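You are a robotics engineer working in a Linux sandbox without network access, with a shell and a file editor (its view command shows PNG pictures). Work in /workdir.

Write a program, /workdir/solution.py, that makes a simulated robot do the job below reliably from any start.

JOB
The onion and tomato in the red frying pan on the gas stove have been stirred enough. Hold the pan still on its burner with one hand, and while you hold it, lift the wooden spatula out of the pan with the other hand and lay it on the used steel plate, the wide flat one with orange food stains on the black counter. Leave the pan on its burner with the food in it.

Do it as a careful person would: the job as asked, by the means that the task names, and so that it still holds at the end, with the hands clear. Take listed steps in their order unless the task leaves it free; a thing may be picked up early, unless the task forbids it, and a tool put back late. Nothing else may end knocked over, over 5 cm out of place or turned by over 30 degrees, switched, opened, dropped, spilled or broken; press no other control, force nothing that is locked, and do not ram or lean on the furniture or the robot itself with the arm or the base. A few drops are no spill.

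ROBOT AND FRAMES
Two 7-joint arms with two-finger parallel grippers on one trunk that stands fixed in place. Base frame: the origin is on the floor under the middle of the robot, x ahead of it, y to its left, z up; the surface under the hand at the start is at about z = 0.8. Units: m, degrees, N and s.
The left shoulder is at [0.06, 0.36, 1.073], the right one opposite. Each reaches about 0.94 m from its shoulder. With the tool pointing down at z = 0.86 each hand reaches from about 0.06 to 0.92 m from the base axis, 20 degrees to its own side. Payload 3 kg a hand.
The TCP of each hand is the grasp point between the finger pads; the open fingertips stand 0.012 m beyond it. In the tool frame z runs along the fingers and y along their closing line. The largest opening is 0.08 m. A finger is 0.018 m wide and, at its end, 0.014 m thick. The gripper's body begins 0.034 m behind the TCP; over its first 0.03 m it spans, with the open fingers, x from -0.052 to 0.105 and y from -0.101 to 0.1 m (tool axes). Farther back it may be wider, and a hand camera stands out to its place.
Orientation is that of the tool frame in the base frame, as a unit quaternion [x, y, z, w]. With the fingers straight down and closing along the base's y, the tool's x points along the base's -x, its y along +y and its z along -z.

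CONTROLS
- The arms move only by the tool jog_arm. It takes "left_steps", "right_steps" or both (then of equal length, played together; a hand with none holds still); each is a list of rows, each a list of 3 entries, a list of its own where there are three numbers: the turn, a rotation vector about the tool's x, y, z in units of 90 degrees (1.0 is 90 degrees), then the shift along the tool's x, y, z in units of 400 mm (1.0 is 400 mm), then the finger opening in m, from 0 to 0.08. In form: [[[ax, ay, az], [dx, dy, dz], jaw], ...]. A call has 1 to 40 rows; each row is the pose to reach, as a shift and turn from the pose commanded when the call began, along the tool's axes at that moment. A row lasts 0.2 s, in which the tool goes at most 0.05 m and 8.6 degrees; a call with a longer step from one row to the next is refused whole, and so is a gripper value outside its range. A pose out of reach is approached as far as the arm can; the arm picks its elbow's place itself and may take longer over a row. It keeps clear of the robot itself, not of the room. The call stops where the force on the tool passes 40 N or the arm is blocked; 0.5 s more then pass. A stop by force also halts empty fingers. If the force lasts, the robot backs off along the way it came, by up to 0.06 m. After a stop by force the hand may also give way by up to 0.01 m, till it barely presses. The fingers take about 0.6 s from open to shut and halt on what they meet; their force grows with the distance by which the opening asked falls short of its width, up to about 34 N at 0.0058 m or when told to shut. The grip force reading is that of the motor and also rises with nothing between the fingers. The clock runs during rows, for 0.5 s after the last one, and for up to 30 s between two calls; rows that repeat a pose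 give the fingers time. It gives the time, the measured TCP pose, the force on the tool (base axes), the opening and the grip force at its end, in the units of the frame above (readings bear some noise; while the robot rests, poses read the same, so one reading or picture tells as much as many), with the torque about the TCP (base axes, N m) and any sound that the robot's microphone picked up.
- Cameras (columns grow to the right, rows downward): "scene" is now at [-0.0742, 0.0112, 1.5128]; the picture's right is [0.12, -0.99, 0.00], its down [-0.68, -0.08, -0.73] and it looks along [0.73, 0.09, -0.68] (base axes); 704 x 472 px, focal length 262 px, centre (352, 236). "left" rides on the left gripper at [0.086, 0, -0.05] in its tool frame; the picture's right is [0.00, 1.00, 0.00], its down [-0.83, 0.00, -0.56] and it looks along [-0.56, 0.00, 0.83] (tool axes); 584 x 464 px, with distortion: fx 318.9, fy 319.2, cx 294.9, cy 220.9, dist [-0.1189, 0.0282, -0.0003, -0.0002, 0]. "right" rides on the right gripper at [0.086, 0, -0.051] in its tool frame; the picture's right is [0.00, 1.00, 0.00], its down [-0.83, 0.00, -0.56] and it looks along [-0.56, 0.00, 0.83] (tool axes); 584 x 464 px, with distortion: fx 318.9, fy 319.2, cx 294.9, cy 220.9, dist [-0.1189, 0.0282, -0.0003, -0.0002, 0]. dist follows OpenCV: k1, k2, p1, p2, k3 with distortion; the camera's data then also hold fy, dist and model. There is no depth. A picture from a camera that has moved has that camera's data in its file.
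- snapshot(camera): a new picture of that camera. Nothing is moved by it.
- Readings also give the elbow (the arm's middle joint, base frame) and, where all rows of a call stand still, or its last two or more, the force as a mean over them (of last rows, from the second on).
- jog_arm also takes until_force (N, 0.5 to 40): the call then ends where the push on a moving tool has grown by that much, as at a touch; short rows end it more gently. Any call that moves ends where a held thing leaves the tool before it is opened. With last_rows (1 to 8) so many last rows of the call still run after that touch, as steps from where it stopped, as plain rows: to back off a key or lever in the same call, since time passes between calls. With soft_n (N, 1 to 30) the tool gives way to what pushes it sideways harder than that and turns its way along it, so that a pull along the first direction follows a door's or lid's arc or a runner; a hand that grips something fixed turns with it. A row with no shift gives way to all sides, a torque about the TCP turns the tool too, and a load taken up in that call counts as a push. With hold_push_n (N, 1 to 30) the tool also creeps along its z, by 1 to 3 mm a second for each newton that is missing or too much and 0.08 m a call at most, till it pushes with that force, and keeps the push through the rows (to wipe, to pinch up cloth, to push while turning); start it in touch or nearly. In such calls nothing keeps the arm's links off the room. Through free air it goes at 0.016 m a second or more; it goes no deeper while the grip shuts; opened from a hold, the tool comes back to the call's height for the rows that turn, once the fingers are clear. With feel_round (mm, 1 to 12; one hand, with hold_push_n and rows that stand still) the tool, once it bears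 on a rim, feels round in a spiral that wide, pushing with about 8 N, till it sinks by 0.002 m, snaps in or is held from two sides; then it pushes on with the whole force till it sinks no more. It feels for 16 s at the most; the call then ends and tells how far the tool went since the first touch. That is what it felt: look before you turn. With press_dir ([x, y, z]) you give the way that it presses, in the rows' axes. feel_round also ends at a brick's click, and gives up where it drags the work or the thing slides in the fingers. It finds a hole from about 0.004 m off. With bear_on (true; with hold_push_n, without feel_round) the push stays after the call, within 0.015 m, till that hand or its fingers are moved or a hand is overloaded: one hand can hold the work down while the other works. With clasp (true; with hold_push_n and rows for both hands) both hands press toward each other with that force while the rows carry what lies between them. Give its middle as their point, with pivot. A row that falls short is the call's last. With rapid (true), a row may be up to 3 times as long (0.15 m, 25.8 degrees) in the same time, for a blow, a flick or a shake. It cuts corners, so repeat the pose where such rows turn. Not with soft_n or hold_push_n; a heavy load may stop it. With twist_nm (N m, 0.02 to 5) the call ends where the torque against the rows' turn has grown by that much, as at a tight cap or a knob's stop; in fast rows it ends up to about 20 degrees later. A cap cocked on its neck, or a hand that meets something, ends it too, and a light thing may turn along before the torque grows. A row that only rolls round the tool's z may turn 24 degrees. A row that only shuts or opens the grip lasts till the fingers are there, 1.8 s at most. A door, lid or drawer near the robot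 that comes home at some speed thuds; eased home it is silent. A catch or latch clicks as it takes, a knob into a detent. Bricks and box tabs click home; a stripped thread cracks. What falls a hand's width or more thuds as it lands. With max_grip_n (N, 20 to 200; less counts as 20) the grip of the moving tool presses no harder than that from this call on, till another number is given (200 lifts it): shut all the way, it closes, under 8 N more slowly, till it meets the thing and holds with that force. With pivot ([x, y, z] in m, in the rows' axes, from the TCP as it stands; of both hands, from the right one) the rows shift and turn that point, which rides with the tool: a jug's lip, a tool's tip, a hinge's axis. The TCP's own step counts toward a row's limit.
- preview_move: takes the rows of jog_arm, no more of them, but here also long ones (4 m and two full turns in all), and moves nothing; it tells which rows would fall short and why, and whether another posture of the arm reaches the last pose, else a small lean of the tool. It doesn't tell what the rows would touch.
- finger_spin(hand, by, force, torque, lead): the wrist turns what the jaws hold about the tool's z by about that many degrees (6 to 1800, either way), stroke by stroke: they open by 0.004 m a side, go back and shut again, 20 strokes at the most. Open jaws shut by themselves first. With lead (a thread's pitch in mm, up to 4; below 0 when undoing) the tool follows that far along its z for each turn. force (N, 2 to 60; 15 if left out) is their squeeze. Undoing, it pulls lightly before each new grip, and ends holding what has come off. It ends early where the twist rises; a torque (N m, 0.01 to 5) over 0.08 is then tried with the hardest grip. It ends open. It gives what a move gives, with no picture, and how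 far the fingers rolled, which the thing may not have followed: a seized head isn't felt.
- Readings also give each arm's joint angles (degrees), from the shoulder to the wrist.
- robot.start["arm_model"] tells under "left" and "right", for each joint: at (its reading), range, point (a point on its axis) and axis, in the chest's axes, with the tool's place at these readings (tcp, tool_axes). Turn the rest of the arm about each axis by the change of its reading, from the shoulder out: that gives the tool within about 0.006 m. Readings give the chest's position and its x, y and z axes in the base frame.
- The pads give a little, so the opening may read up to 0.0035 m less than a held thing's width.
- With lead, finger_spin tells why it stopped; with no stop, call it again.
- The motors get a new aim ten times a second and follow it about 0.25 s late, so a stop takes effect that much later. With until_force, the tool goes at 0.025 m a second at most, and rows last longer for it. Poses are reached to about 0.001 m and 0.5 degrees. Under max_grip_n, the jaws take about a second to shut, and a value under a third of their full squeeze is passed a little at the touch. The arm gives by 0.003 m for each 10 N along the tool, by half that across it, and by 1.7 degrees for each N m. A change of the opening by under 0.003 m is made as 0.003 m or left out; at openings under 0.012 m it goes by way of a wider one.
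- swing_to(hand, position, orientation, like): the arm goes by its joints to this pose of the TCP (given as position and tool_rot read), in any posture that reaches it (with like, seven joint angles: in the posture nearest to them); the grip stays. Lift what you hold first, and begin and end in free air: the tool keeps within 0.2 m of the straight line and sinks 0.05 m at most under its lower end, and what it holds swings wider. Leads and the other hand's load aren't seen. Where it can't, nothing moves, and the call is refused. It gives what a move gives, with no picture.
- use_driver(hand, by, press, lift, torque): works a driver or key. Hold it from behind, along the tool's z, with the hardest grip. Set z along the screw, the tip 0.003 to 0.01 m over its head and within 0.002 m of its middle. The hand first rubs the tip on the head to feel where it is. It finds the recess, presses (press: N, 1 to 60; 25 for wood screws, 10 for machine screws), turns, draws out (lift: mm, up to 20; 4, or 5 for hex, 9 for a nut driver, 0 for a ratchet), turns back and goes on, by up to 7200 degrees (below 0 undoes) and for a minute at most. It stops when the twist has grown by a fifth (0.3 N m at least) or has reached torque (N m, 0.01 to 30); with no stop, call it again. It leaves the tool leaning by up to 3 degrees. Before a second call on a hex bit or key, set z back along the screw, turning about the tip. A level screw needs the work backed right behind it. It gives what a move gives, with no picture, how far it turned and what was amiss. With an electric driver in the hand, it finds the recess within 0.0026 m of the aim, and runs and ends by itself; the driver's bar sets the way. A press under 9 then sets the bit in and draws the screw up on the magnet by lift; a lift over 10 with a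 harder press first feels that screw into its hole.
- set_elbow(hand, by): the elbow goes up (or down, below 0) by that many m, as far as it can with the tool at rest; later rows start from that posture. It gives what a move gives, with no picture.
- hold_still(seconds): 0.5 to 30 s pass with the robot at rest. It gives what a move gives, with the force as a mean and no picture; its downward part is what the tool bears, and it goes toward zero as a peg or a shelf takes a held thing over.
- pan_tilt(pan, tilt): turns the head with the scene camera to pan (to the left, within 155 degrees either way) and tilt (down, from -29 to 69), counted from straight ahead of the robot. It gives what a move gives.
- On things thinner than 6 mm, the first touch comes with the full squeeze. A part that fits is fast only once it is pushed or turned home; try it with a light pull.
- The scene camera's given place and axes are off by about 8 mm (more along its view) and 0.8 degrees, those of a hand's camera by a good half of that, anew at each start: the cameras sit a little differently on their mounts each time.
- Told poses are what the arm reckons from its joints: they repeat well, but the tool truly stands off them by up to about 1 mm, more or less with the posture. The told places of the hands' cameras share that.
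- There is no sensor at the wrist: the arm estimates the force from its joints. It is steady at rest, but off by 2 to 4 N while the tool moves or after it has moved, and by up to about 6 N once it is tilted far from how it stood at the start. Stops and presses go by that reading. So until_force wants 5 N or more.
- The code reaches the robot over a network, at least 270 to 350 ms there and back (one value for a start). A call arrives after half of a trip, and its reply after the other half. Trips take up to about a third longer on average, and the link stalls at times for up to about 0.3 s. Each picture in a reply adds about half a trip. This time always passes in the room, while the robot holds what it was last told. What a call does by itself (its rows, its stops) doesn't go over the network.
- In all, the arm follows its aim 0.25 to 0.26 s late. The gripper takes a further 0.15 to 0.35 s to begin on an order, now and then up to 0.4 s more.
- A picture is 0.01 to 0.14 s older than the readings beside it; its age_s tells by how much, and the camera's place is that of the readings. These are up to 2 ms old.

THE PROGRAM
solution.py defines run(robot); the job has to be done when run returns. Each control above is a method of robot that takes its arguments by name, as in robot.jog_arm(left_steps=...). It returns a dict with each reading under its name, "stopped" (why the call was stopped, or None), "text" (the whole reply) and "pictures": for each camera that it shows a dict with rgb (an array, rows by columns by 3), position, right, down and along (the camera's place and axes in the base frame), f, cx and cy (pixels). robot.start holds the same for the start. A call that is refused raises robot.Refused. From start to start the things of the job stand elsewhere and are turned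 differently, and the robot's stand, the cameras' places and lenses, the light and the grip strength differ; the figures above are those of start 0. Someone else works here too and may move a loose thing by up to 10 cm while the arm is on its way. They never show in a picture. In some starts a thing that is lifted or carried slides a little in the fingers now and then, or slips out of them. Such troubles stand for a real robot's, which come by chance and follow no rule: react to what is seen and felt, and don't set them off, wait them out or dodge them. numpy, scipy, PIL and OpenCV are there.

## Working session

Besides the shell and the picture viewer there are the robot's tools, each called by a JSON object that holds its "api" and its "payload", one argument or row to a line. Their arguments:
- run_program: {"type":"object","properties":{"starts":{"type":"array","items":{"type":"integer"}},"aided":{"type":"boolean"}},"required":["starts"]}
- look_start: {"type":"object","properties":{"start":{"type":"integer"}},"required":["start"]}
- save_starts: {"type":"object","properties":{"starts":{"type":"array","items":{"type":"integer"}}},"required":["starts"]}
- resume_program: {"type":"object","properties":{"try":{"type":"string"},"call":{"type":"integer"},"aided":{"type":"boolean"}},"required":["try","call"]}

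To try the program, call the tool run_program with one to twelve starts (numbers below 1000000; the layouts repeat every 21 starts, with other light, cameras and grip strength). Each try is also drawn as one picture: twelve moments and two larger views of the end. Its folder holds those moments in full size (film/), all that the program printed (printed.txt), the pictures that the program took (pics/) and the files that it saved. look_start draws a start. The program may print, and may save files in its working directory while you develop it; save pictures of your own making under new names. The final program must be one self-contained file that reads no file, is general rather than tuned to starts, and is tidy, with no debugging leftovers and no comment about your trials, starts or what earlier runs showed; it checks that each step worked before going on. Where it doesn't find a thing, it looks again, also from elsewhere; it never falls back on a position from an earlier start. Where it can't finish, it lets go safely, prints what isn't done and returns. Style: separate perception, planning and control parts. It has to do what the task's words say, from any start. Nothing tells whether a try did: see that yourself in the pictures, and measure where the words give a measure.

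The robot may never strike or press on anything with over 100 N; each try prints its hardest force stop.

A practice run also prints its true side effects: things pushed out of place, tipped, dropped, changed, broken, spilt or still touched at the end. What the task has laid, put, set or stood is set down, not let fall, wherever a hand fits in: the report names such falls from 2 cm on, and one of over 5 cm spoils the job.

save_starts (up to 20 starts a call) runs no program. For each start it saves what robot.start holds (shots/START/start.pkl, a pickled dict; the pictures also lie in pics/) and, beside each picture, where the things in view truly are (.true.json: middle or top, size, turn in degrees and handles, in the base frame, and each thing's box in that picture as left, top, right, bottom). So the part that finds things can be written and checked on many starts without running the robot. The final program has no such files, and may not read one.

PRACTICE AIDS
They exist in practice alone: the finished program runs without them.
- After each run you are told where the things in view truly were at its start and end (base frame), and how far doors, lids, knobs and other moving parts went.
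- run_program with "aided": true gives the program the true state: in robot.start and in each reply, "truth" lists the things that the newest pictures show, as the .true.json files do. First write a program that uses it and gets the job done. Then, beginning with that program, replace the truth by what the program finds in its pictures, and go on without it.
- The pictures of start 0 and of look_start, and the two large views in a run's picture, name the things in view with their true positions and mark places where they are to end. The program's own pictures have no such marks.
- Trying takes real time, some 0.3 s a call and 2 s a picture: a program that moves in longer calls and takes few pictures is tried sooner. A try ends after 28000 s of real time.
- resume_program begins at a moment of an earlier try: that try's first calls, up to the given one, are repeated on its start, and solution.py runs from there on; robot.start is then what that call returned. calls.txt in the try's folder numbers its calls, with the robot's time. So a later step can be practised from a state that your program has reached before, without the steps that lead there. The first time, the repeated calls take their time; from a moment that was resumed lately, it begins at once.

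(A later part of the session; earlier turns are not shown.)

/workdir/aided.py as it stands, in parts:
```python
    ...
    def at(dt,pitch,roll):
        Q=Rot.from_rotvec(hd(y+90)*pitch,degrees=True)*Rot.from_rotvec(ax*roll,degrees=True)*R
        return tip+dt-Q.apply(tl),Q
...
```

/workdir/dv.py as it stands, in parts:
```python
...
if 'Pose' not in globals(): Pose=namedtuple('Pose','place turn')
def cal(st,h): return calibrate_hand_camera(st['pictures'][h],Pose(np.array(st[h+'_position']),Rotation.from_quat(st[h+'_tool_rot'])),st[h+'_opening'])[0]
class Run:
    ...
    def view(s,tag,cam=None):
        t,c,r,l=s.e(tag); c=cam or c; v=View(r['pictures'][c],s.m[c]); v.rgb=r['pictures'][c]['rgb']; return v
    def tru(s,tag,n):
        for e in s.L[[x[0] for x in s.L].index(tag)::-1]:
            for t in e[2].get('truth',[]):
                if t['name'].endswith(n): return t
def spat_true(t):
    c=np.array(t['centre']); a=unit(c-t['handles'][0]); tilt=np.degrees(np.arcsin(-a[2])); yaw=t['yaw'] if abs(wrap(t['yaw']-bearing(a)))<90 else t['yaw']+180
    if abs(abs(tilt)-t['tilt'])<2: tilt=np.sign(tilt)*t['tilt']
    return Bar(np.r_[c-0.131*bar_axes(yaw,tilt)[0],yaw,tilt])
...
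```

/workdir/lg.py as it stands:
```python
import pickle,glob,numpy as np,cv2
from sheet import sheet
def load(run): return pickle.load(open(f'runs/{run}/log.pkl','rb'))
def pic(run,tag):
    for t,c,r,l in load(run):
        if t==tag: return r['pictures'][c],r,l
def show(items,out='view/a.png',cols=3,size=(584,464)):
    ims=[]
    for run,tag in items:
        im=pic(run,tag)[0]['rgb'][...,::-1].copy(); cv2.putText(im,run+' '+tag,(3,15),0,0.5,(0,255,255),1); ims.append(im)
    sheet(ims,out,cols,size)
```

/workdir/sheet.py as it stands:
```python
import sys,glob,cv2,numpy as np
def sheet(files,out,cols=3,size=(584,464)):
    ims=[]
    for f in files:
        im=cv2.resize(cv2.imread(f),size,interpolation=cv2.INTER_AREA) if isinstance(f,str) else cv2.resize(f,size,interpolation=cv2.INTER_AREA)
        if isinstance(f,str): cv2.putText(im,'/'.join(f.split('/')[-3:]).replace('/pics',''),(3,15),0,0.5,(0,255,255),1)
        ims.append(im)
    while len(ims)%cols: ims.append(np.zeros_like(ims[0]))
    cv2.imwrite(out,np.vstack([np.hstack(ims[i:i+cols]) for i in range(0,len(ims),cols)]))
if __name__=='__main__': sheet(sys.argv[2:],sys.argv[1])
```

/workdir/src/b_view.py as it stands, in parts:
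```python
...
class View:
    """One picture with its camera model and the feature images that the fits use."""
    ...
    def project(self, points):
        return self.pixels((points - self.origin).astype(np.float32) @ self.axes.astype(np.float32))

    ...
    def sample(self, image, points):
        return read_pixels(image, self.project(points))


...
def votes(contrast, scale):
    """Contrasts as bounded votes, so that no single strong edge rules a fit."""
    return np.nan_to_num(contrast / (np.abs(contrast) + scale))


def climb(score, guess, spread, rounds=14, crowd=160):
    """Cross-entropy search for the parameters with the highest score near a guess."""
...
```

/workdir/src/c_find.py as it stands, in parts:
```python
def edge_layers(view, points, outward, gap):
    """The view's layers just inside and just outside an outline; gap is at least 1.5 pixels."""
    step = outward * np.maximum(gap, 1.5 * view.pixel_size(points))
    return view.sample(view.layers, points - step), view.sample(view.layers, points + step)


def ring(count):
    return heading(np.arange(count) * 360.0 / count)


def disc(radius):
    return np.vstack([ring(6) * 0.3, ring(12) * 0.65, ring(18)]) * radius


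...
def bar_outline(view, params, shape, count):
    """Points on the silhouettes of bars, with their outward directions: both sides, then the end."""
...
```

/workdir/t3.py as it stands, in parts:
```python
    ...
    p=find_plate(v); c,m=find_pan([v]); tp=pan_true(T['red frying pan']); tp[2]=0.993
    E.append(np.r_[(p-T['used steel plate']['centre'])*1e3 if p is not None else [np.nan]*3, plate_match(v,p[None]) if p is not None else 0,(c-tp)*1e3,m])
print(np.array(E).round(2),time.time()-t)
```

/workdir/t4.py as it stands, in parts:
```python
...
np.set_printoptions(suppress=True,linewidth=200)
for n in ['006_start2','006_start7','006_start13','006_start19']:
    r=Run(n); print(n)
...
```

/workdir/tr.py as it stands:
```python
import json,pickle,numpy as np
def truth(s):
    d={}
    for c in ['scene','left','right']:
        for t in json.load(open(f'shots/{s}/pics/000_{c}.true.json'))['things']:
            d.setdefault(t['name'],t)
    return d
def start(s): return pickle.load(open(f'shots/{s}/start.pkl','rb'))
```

View /workdir/view/a.png

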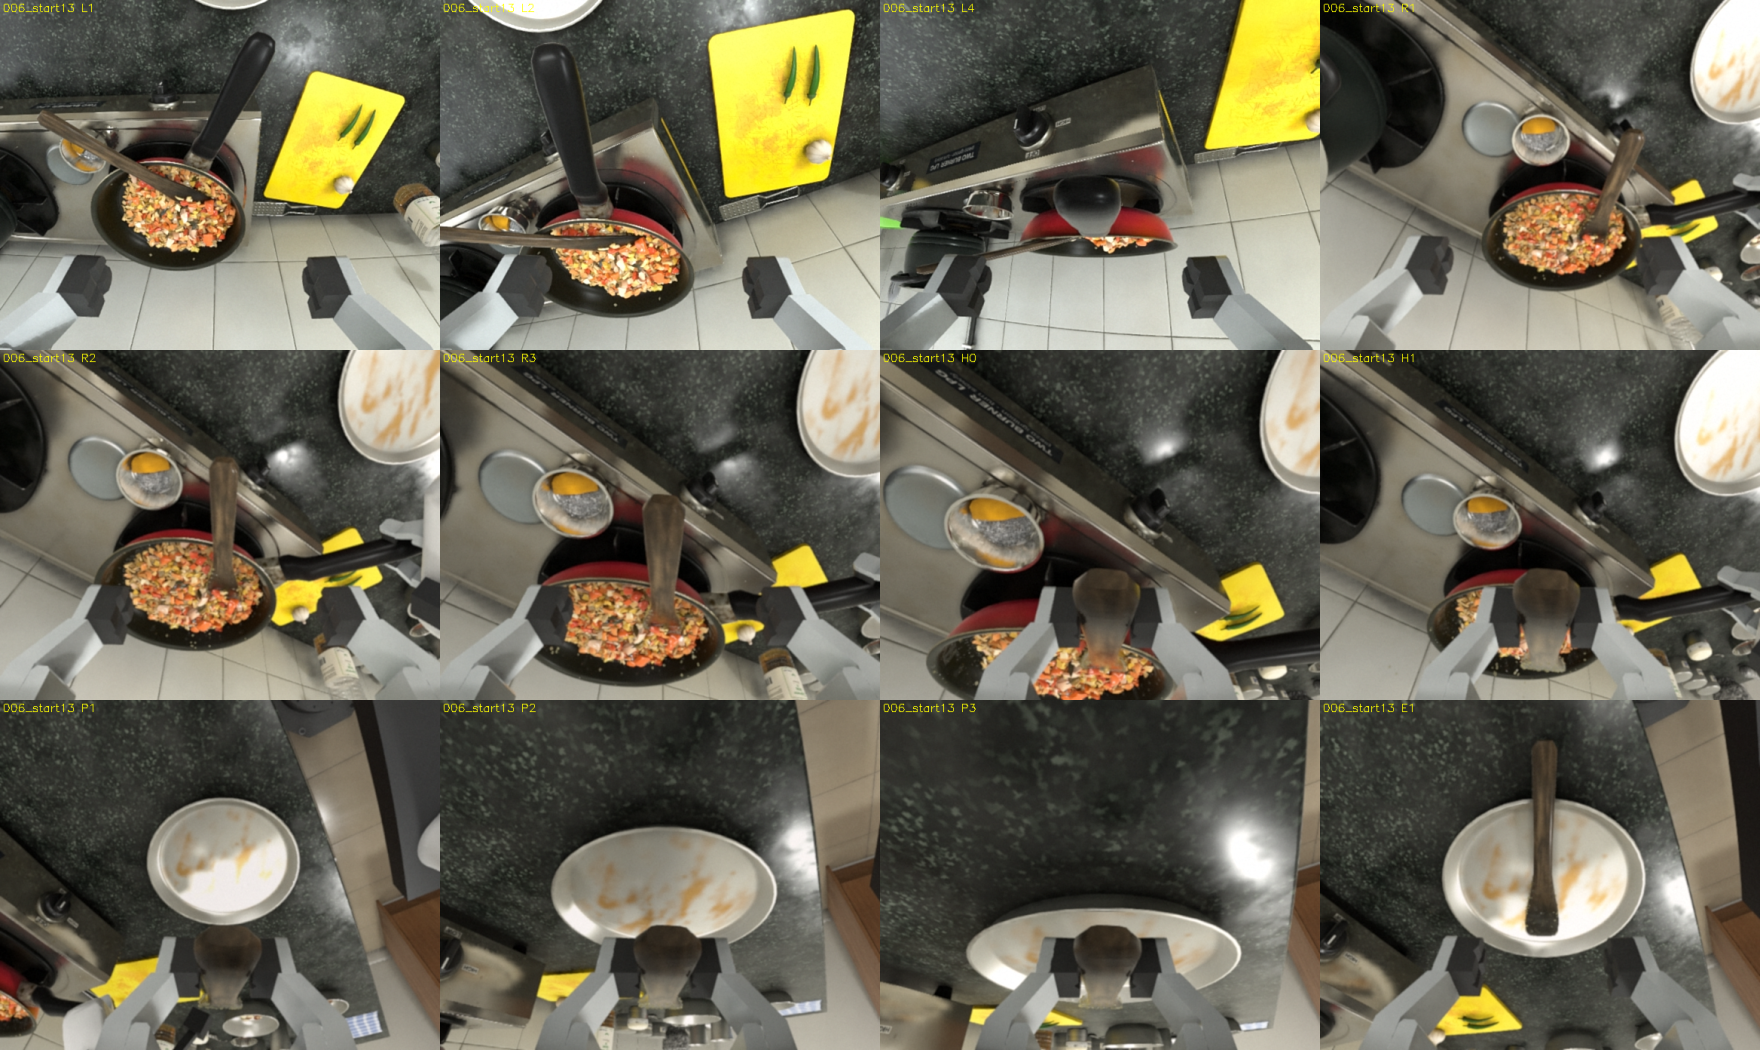

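View /workdir/view/b.png

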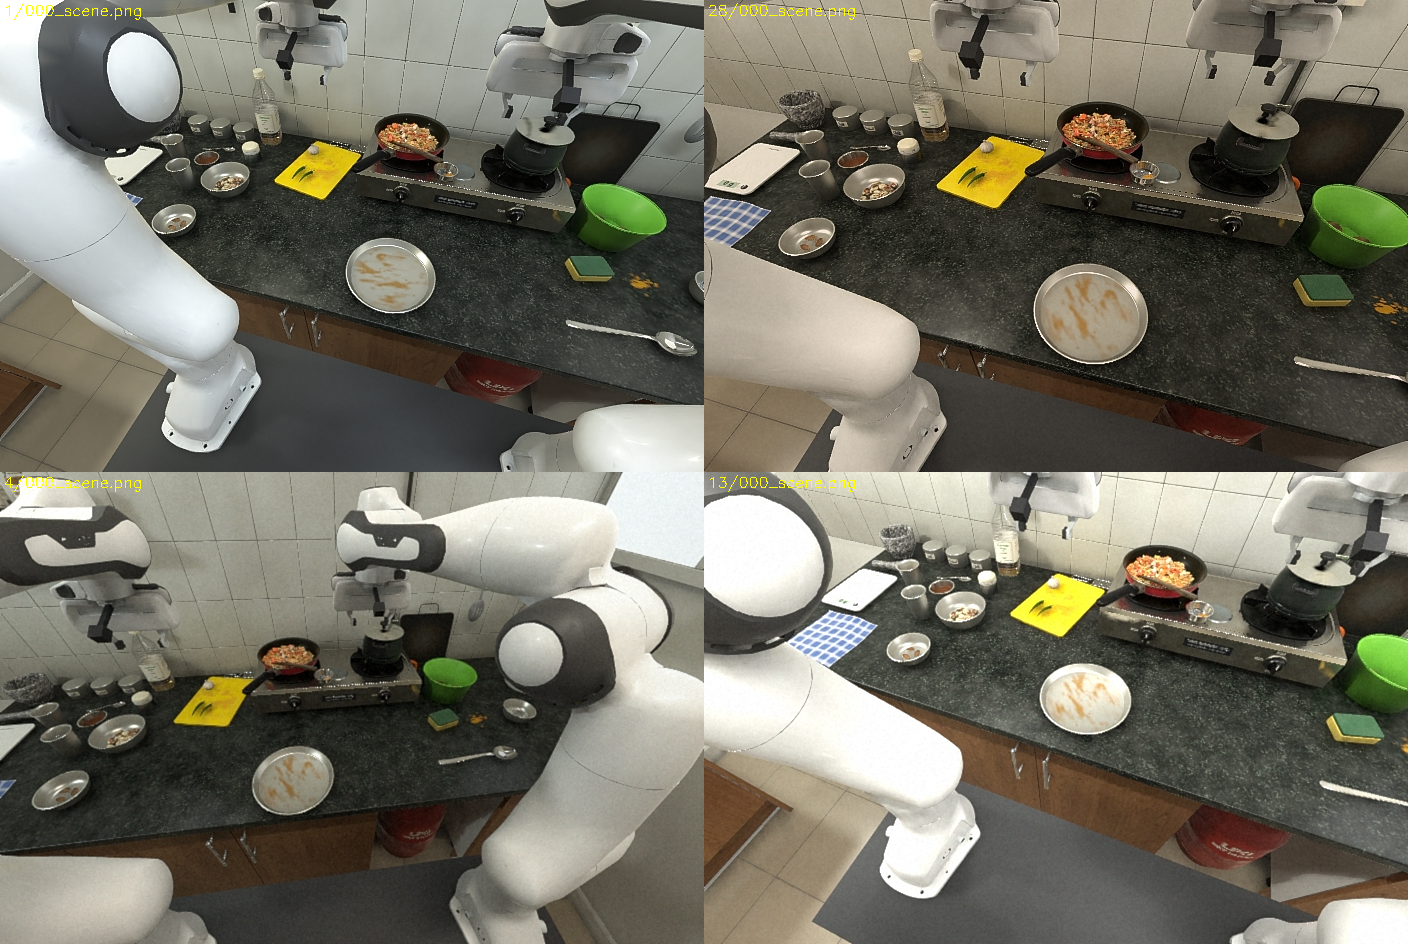

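```bash
cd /workdir; cat > t5.py <<'E'
from dv import *
import dv
np.set_printoptions(suppress=True,linewidth=200)
R=[Run(n) for n in ['006_start2','006_start7','006_start13','006_start19']]
# measure silhouettes' offset along the true spatula
for tag in ['L1','L2','R1','R2','R3','E1']:
  out=[]
  for r in R:
    v=r.view(tag); tb=spat_true(r.tru(tag,'spatula'))
    pts,o=bar_outline(v,tb.params[None],SPATULA,30); pts=pts[0];o=o[0]
    offs=np.arange(-0.006,0.0061,0.0002)
    P=pts[None]+offs[:,None,None]*o[None]
    i,ou=edge_layers(v,P,o[None],0)
    ch=np.linalg.norm((ou-i)[...,:3]*np.float32([1,3,3]),axis=-1)
    sc=np.nan_to_num(0.5*(i[...,3]-ou[...,3])+0.5*i[...,3]*votes(ch,0.3))
    g=lambda a,b:offs[np.argmax(sc[:,a:b].mean(1))]*1e3
    g2=lambda a,b:offs[np.argmax(np.nan_to_num(ch)[:,a:b].mean(1))]*1e3
    out.append([ (g(k,k+5)+g(k+30,k+35))/2 for k in range(0,30,5)]+[g(60,75)]+[ (g2(k,k+5)+g2(k+30,k+35))/2 for k in range(0,30,5)]+[g2(60,75)])
  print(tag); print(np.round(out,1))
E
python t5.py
```

```text
L1
[[-0.9 -0.7 -0.3  0.1 -0.9 -0.8 -1.4 -0.7 -0.3  0.1  0.8 -0.6 -0.6 -0.4]
 [-0.8 -0.8 -0.3  0.4 -1.  -0.6 -1.2 -0.4 -0.1 -0.   1.  -0.1 -0.6  1.2]
 [-1.2 -0.8 -0.3 -0.1 -1.1 -1.2 -0.  -0.7 -0.5  0.3  0.8 -0.5  1.3  0.4]
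 [-0.9 -0.8 -0.6 -0.1 -1.2 -1.1 -0.4 -0.7 -0.3  0.3  1.4 -0.4 -0.8  0.6]]
L2
[[-1.6 -0.8 -1.3 -0.8 -3.4 -1.4 -6.   3.6  2.7 -0.4  0.6 -1.2 -1.8 -6. ]
 [-0.9 -0.9 -1.1 -1.  -0.9 -3.5 -6.  -0.9  2.3 -0.5  0.5 -1.2 -1.5 -6. ]
 [-1.3 -0.6 -1.  -0.9 -1.1 -1.3 -6.   1.3  0.1  1.7  0.7 -0.9 -1.3 -6. ]
 [-1.7 -0.6 -1.2 -1.2  0.2 -1.6 -6.   2.1 -0.1 -0.2 -3.4 -4.8 -1.7 -6. ]]
R1
[[-0.2 -0.3 -0.1  0.3 -0.6 -0.   2.4  0.3  0.2  1.3  1.2  0.6  2.8  2.6]
 [-0.2 -0.3 -0.1  0.1 -0.1  0.4  4.6  0.2  0.2  0.8  1.2  1.2  3.6  4.6]
 [-0.2 -0.3 -0.2  0.7 -0.1  1.6  4.   0.4 -0.2  1.4  0.9  0.9  5.8  4.2]
 [-0.2 -0.2 -0.3 -0.  -0.   0.7  3.8  0.5 -0.   0.8  2.2  1.1  3.7  4.4]]
R2
[[-0.8 -0.7 -0.4 -0.4 -0.6  0.5  4.2 -0.4  0.4  0.9  0.4  0.9  1.   4.2]
 [-0.7 -0.9 -0.7 -0.4 -0.   0.2  2.  -0.4  0.2  0.4  0.3  1.6  2.6  5.6]
 [-0.9 -0.7 -0.5 -0.3 -0.1  0.5  4.2 -0.6  0.3  0.6  0.2  1.6  3.4  4.6]
 [-0.8 -0.5 -0.4 -0.4  0.1  0.2  4.6 -0.4  0.3  0.7  0.4  1.   2.6  4.6]]
R3
[[-0.7 -0.8 -0.8 -0.4 -1.   0.7  4.8 -0.2  0.2  0.3  1.8  1.2  2.2  4.8]
 [-0.8 -0.8 -0.9 -0.2 -0.6  0.9  5.  -0.2 -0.   0.1  1.8  1.2  4.7  4.8]
 [-1.2 -1.1 -0.7 -0.3 -0.8  1.2  4.8 -0.4 -0.   0.1  0.4  1.5  3.5  4.8]
 [-0.8 -0.6 -0.8 -0.6 -0.5  0.2  4.2 -0.2  0.3  0.3  0.2  1.1  1.3  4.2]]
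E1
[[-6.  -6.  -6.  -6.  -6.  -6.  -6.  -6.  -6.  -6.  -6.  -6.  -6.  -6. ]
 [-0.5 -0.3 -0.1  0.2  0.6 -6.   1.6  0.2 -1.3 -1.2 -0.3  2.3 -3.6  3.6]
 [-0.5 -2.4 -2.6 -1.9 -0.7  0.2 -0.2  0.2 -0.1 -2.3 -0.  -0.   1.   0.4]
 [-0.  -0.8 -0.8 -0.2 -0.   1.3  1.   0.2 -0.3 -2.1 -0.2  0.1 -0.9  1.2]]
```

```bash
cd /workdir; cat > t6.py <<'E'
from dv import *
import dv
np.set_printoptions(suppress=True,linewidth=200)
R=[Run(n) for n in ['006_start2','006_start7','006_start13','006_start19']]
def sc(v,P):
    pts,o=bar_outline(v,P[:,:5],SPATULA,30)
    pts=pts+o*P[:,5,None,None]
    i,ou=edge_layers(v,pts,o,0)
    ch=np.linalg.norm((ou-i)[...,:3]*np.float32([1,3,3]),axis=-1)
    return np.nan_to_num(0.5*(i[...,3]-ou[...,3])+0.5*i[...,3]*votes(ch,0.3)).mean(1)
for tags in ['L1 L2 R1 R2 R3','L1 R1 R3','R1 R3','R1 R2','L1 L2']:
  print(tags)
  for r in R:
    vs=[r.view(t) for t in tags.split()]; tb=spat_true(r.tru('R1','spatula'))
    p,m=climb(lambda P:np.mean([sc(v,P) for v in vs],0),np.r_[tb.params,0],[.003,.003,.003,1,2,.0005],25,300)
    b=Bar(p[:5]); A=np.array([tb.along,tb.across,tb.normal]).T*1e3
    print('  ',((b.at(0.03)-tb.at(0.03))@A).round(1),((b.at(0.15)-tb.at(0.15))@A).round(1),(b.params-tb.params)[3:].round(1),round(p[5]*1e3,2),round(m,2))
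print(r.tru('R1','spatula'))
v=r.view('L2'); im=cv2.resize(v.rgb[...,::-1].copy(),None,fx=3,fy=3)
ims=[]
for tag in ['L2','L4','R3','H0']:
    v=r.view(tag); im=cv2.resize(v.rgb[...,::-1].copy(),None,fx=2,fy=2,interpolation=cv2.INTER_CUBIC)
    for q in v.project(bar_outline(v,tb.params[None],SPATULA,30)[0][0]): cv2.circle(im,tuple(int(x) for x in q*2+0.5),2,(0,255,0),-1)
    ims.append(im)
sheet(ims,'view/a.png',2,(900,715))
E
python t6.py
```

```text
L1 L2 R1 R2 R3
   [ 0.4 -0.5 -5.7] [ 0.3 -0.2 -0.2] [ 0.1 -2.6] -0.52 0.54
   [-0.9 -0.4 -5.2] [-1.  -0.9 -0.5] [-0.2 -2.3] -0.53 0.56
   [-1.9  0.  -4.4] [-2.  -0.6  0.7] [-0.3 -2.5] -0.49 0.56
   [-4.6  0.9 -1.6] [-4.6  0.5  1.8] [-0.2 -1.6] -0.65 0.53
L1 R1 R3
   [ 0.9 -0.3 -5.8] [0.8 0.2 0.1] [ 0.2 -2.8] -0.34 0.58
   [-0.7 -0.  -5.3] [-0.8 -0.8  0.6] [-0.4 -2.8] -0.38 0.62
   [-2.  -0.  -4.4] [-2.1 -1.   1.5] [-0.5 -2.8] -0.5 0.6
   [-1.1  1.1 -3.8] [-1.2  0.2  2.4] [-0.4 -3. ] -0.28 0.6
R1 R3
   [ 0.9 -0.2 -5.3] [ 0.6 -0.7  3. ] [-0.3 -4. ] -0.18 0.55
   [-2.7 -0.4 -3.1] [-2.8 -1.   1.6] [-0.3 -2.2] -0.36 0.62
   [-3.  -0.  -3.6] [-3.1 -0.3  0.4] [-0.1 -1.9] -0.32 0.58
   [-1.1  1.2 -4.1] [-1.2  0.8  0.9] [-0.2 -2.4] -0.19 0.65
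R1 R2
   [-1.1 -0.5 -3.2] [-1.3 -0.9  3.1] [-0.2 -3. ] -0.32 0.62
   [-4.  -0.8 -2.5] [-4.  -1.1  1.6] [-0.1 -2. ] -0.38 0.66
   [-2.4 -0.  -3.5] [-2.4 -0.   0.5] [-0.  -1.9] -0.26 0.62
   [-2.1  1.  -3.6] [-2.1  0.8  0.5] [-0.1 -2. ] -0.17 0.67
L1 L2
   [ 0.3  2.1 -2.5] [0.2 0.6 0. ] [-0.7 -1.2] -0.95 0.63
   [-0.9  1.5 -3.7] [-1.  -2.  -1.6] [-1.7 -1. ] -0.7 0.61
   [-1.  -1.4 -5.6] [-1.1 -5.4 -2.7] [-2.  -1.4] -0.72 0.61
   [-0.8  0.8 -1.4] [-0.8 -0.3  2.5] [-0.5 -1.8] -0.96 0.58
{'name': 'wooden spatula', 'centre': [0.724, -0.011, 0.994], 'size': [0.262, 0.047, 0.008], 'yaw': 39.0, 'tilt': 19, 'foot_top_z': [0.949, 1.04], 'handles': [[0.677, -0.049, 1.014]]}
```

View /workdir/view/a.png

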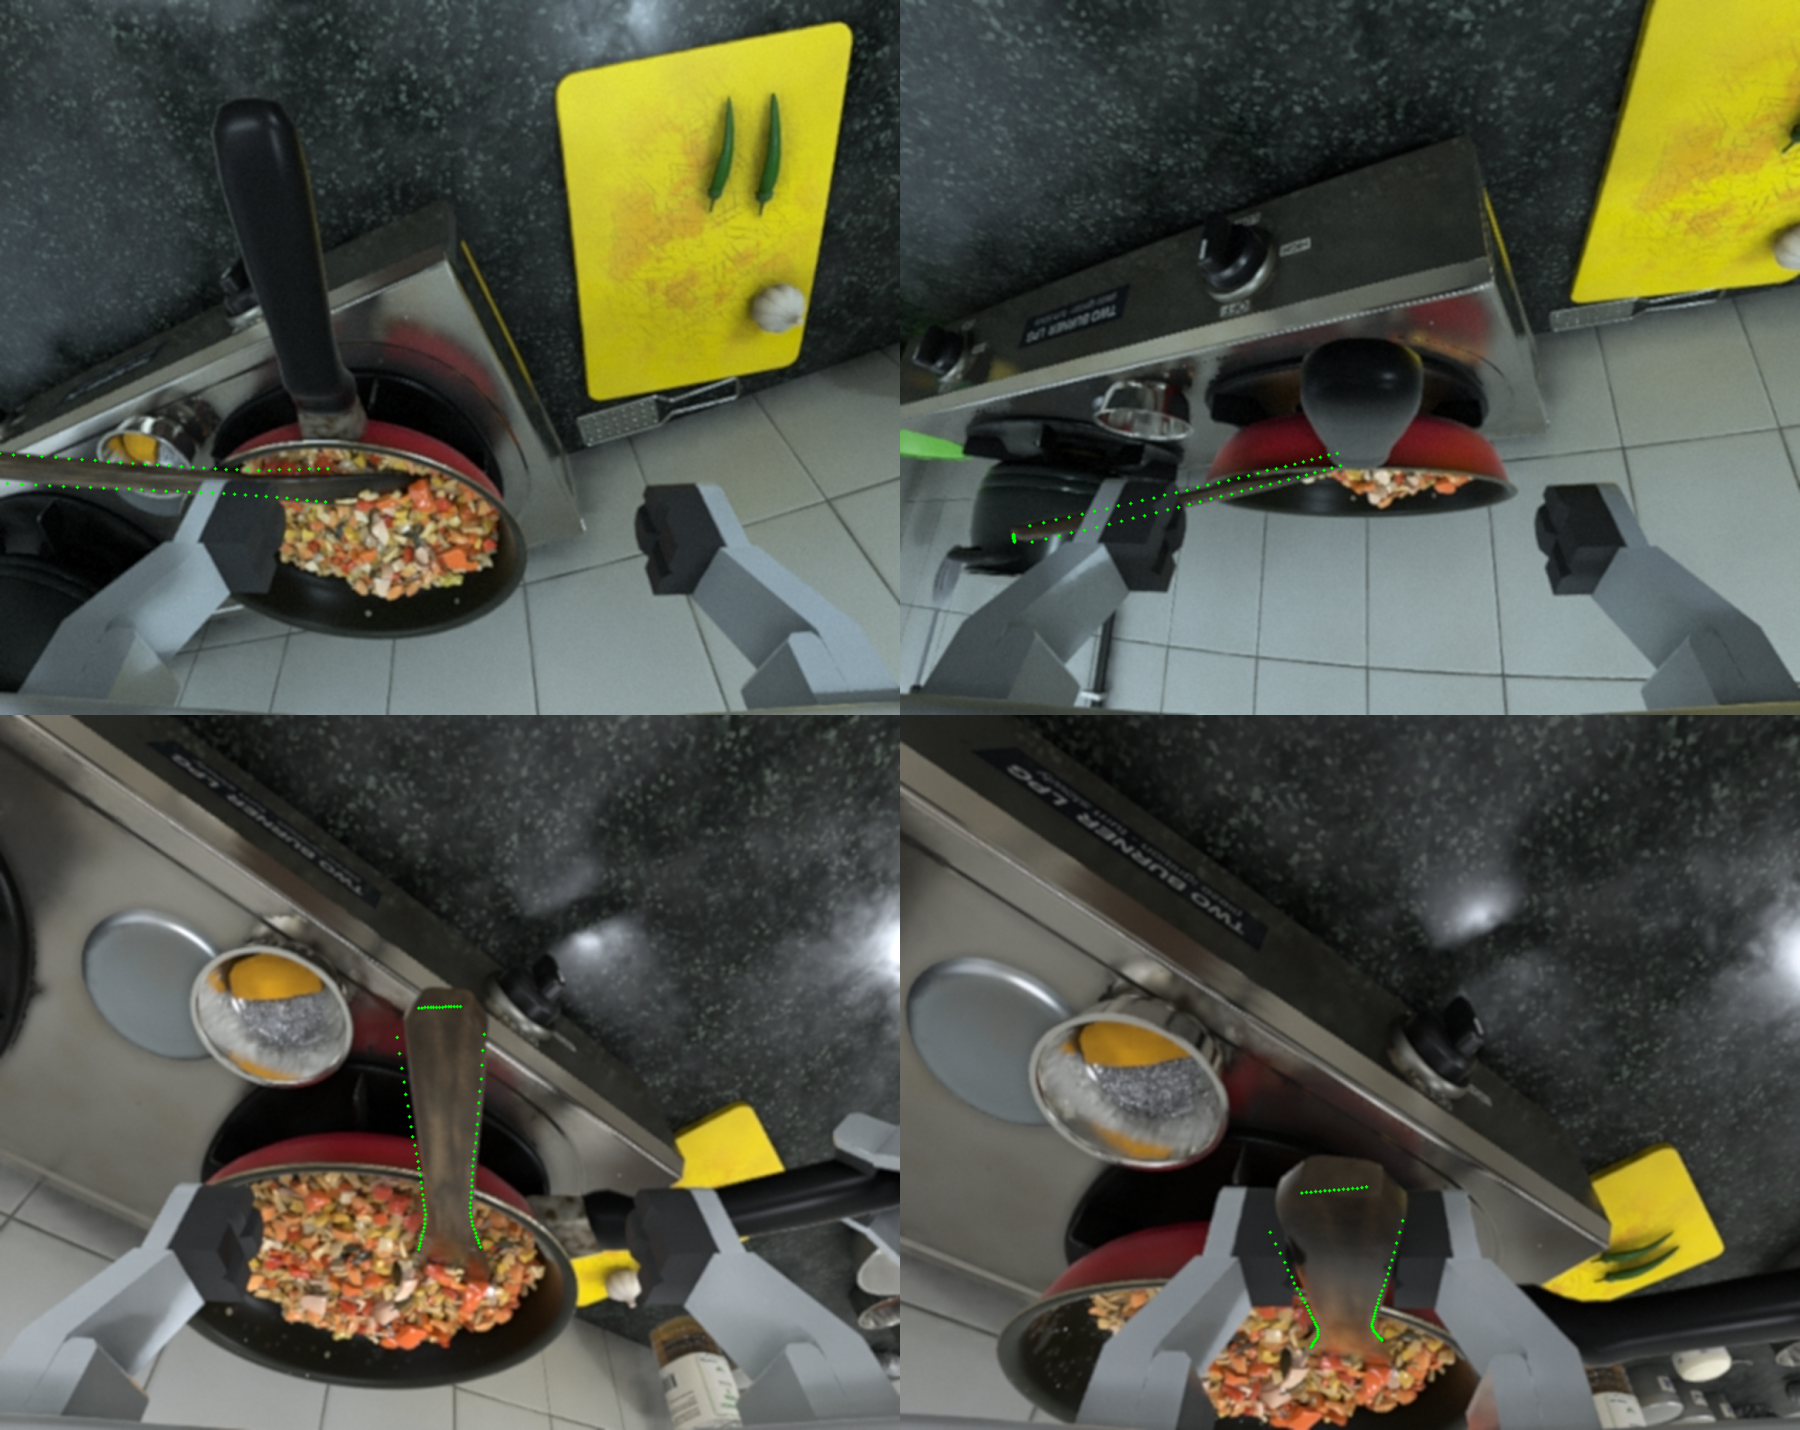

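```bash
cd /workdir; cat > t7.py <<'E'
from dv import *
import dv
np.set_printoptions(suppress=True,linewidth=200)
R=[Run(n) for n in ['006_start2','006_start7','006_start13','006_start19']]
def sc(v,P):
    pts=P[:,None,:3]+P[:,None,3:4]*ring(72)
    i,o=edge_layers(v,pts,ring(72),0)
    return votes(i[...,0]-o[...,0],0.3).mean(1)
for tags in ['P1 P2 P3 E1','P1 P2','P1']:
  print(tags)
  for r in R:
    vs=[r.view(t) for t in tags.split()]; tp=np.array(r.tru('P1','plate')['centre']); tp[2]=0.821
    p,m=climb(lambda P:np.mean([sc(v,P) for v in vs],0),np.r_[tp,0.119],[.003,.003,.003,.002],25,300)
    print('  ',((p[:3]-tp)*1e3).round(1),p[3].round(4),round(m,2))
print(r.tru('P1','plate'))
for s in [1,28,4,13,0,2,3]:
    st=start0(s);T=truth0(s);v=View(st['pictures']['scene']); tp=np.array(T['used steel plate']['centre']); tp[2]=0.81
    L=v.sample(v.layers,(tp+np.vstack([disc(0.07),disc(0.05),disc(0.06)]))[None])[0]
    print(s,np.percentile(L[:,:3],[10,50,75,90],axis=0).T.round(2).tolist())
ims=[]
for tag in ['P1','P2','P3','E1']:
    v=r.view(tag); im=cv2.resize(v.rgb[...,::-1].copy(),None,fx=2,fy=2,interpolation=cv2.INTER_CUBIC)
    tp=np.array(r.tru('P1','plate')['centre']); tp[2]=0.821
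    for q in v.project(tp+0.119*ring(72)): cv2.circle(im,tuple(int(x) for x in q*2+0.5),2,(0,255,0),-1)
    ims.append(im)
sheet(ims,'view/a.png',2,(800,635))
E
python t7.py
```

```text
P1 P2 P3 E1
   [ 2.6  2.  -0.5] 0.1234 0.56
   [-1.8 -3.7 -0.5] 0.1199 0.64
   [ 0.1  0.1 -1.3] 0.1217 0.6
   [-1.1 -1.6 -0.6] 0.1209 0.58
P1 P2
   [ 3.1  3.  -1.3] 0.1238 0.6
   [-1.7 -4.3 -0.4] 0.1201 0.69
   [ 0.2  0.1 -1.5] 0.1219 0.63
   [-1.1 -3.9  0.9] 0.12 0.6
P1
   [ 3.6  3.4 -1.8] 0.1235 0.74
   [ 1.1 -1.2 -7. ] 0.123 0.79
   [-1.5 -3.   3.2] 0.1202 0.76
   [-1.  -2.3 -1.7] 0.1212 0.67
{'name': 'used steel plate', 'centre': [0.359, -0.225, 0.811], 'size': [0.238, 0.238, 0.021], 'yaw': 168.0, 'tilt': 0, 'foot_top_z': [0.8, 0.821]}
1 [[5.05, 5.19, 5.22, 5.23], [0.02, 0.05, 0.08, 0.14], [0.02, 0.05, 0.09, 0.19]]
28 [[5.15, 5.3, 5.34, 5.36], [0.01, 0.05, 0.1, 0.15], [0.0, 0.04, 0.11, 0.2]]
4 [[4.98, 5.12, 5.16, 5.2], [0.01, 0.04, 0.07, 0.15], [0.03, 0.07, 0.11, 0.21]]
13 [[5.12, 5.22, 5.26, 5.29], [0.01, 0.04, 0.08, 0.13], [0.0, 0.03, 0.08, 0.17]]
0 [[4.82, 4.98, 5.05, 5.08], [0.02, 0.05, 0.09, 0.15], [0.02, 0.07, 0.12, 0.2]]
2 [[5.05, 5.2, 5.24, 5.25], [0.02, 0.06, 0.09, 0.15], [0.01, 0.05, 0.1, 0.2]]
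3 [[5.0, 5.17, 5.21, 5.24], [0.02, 0.05, 0.09, 0.14], [0.01, 0.05, 0.1, 0.19]]
```

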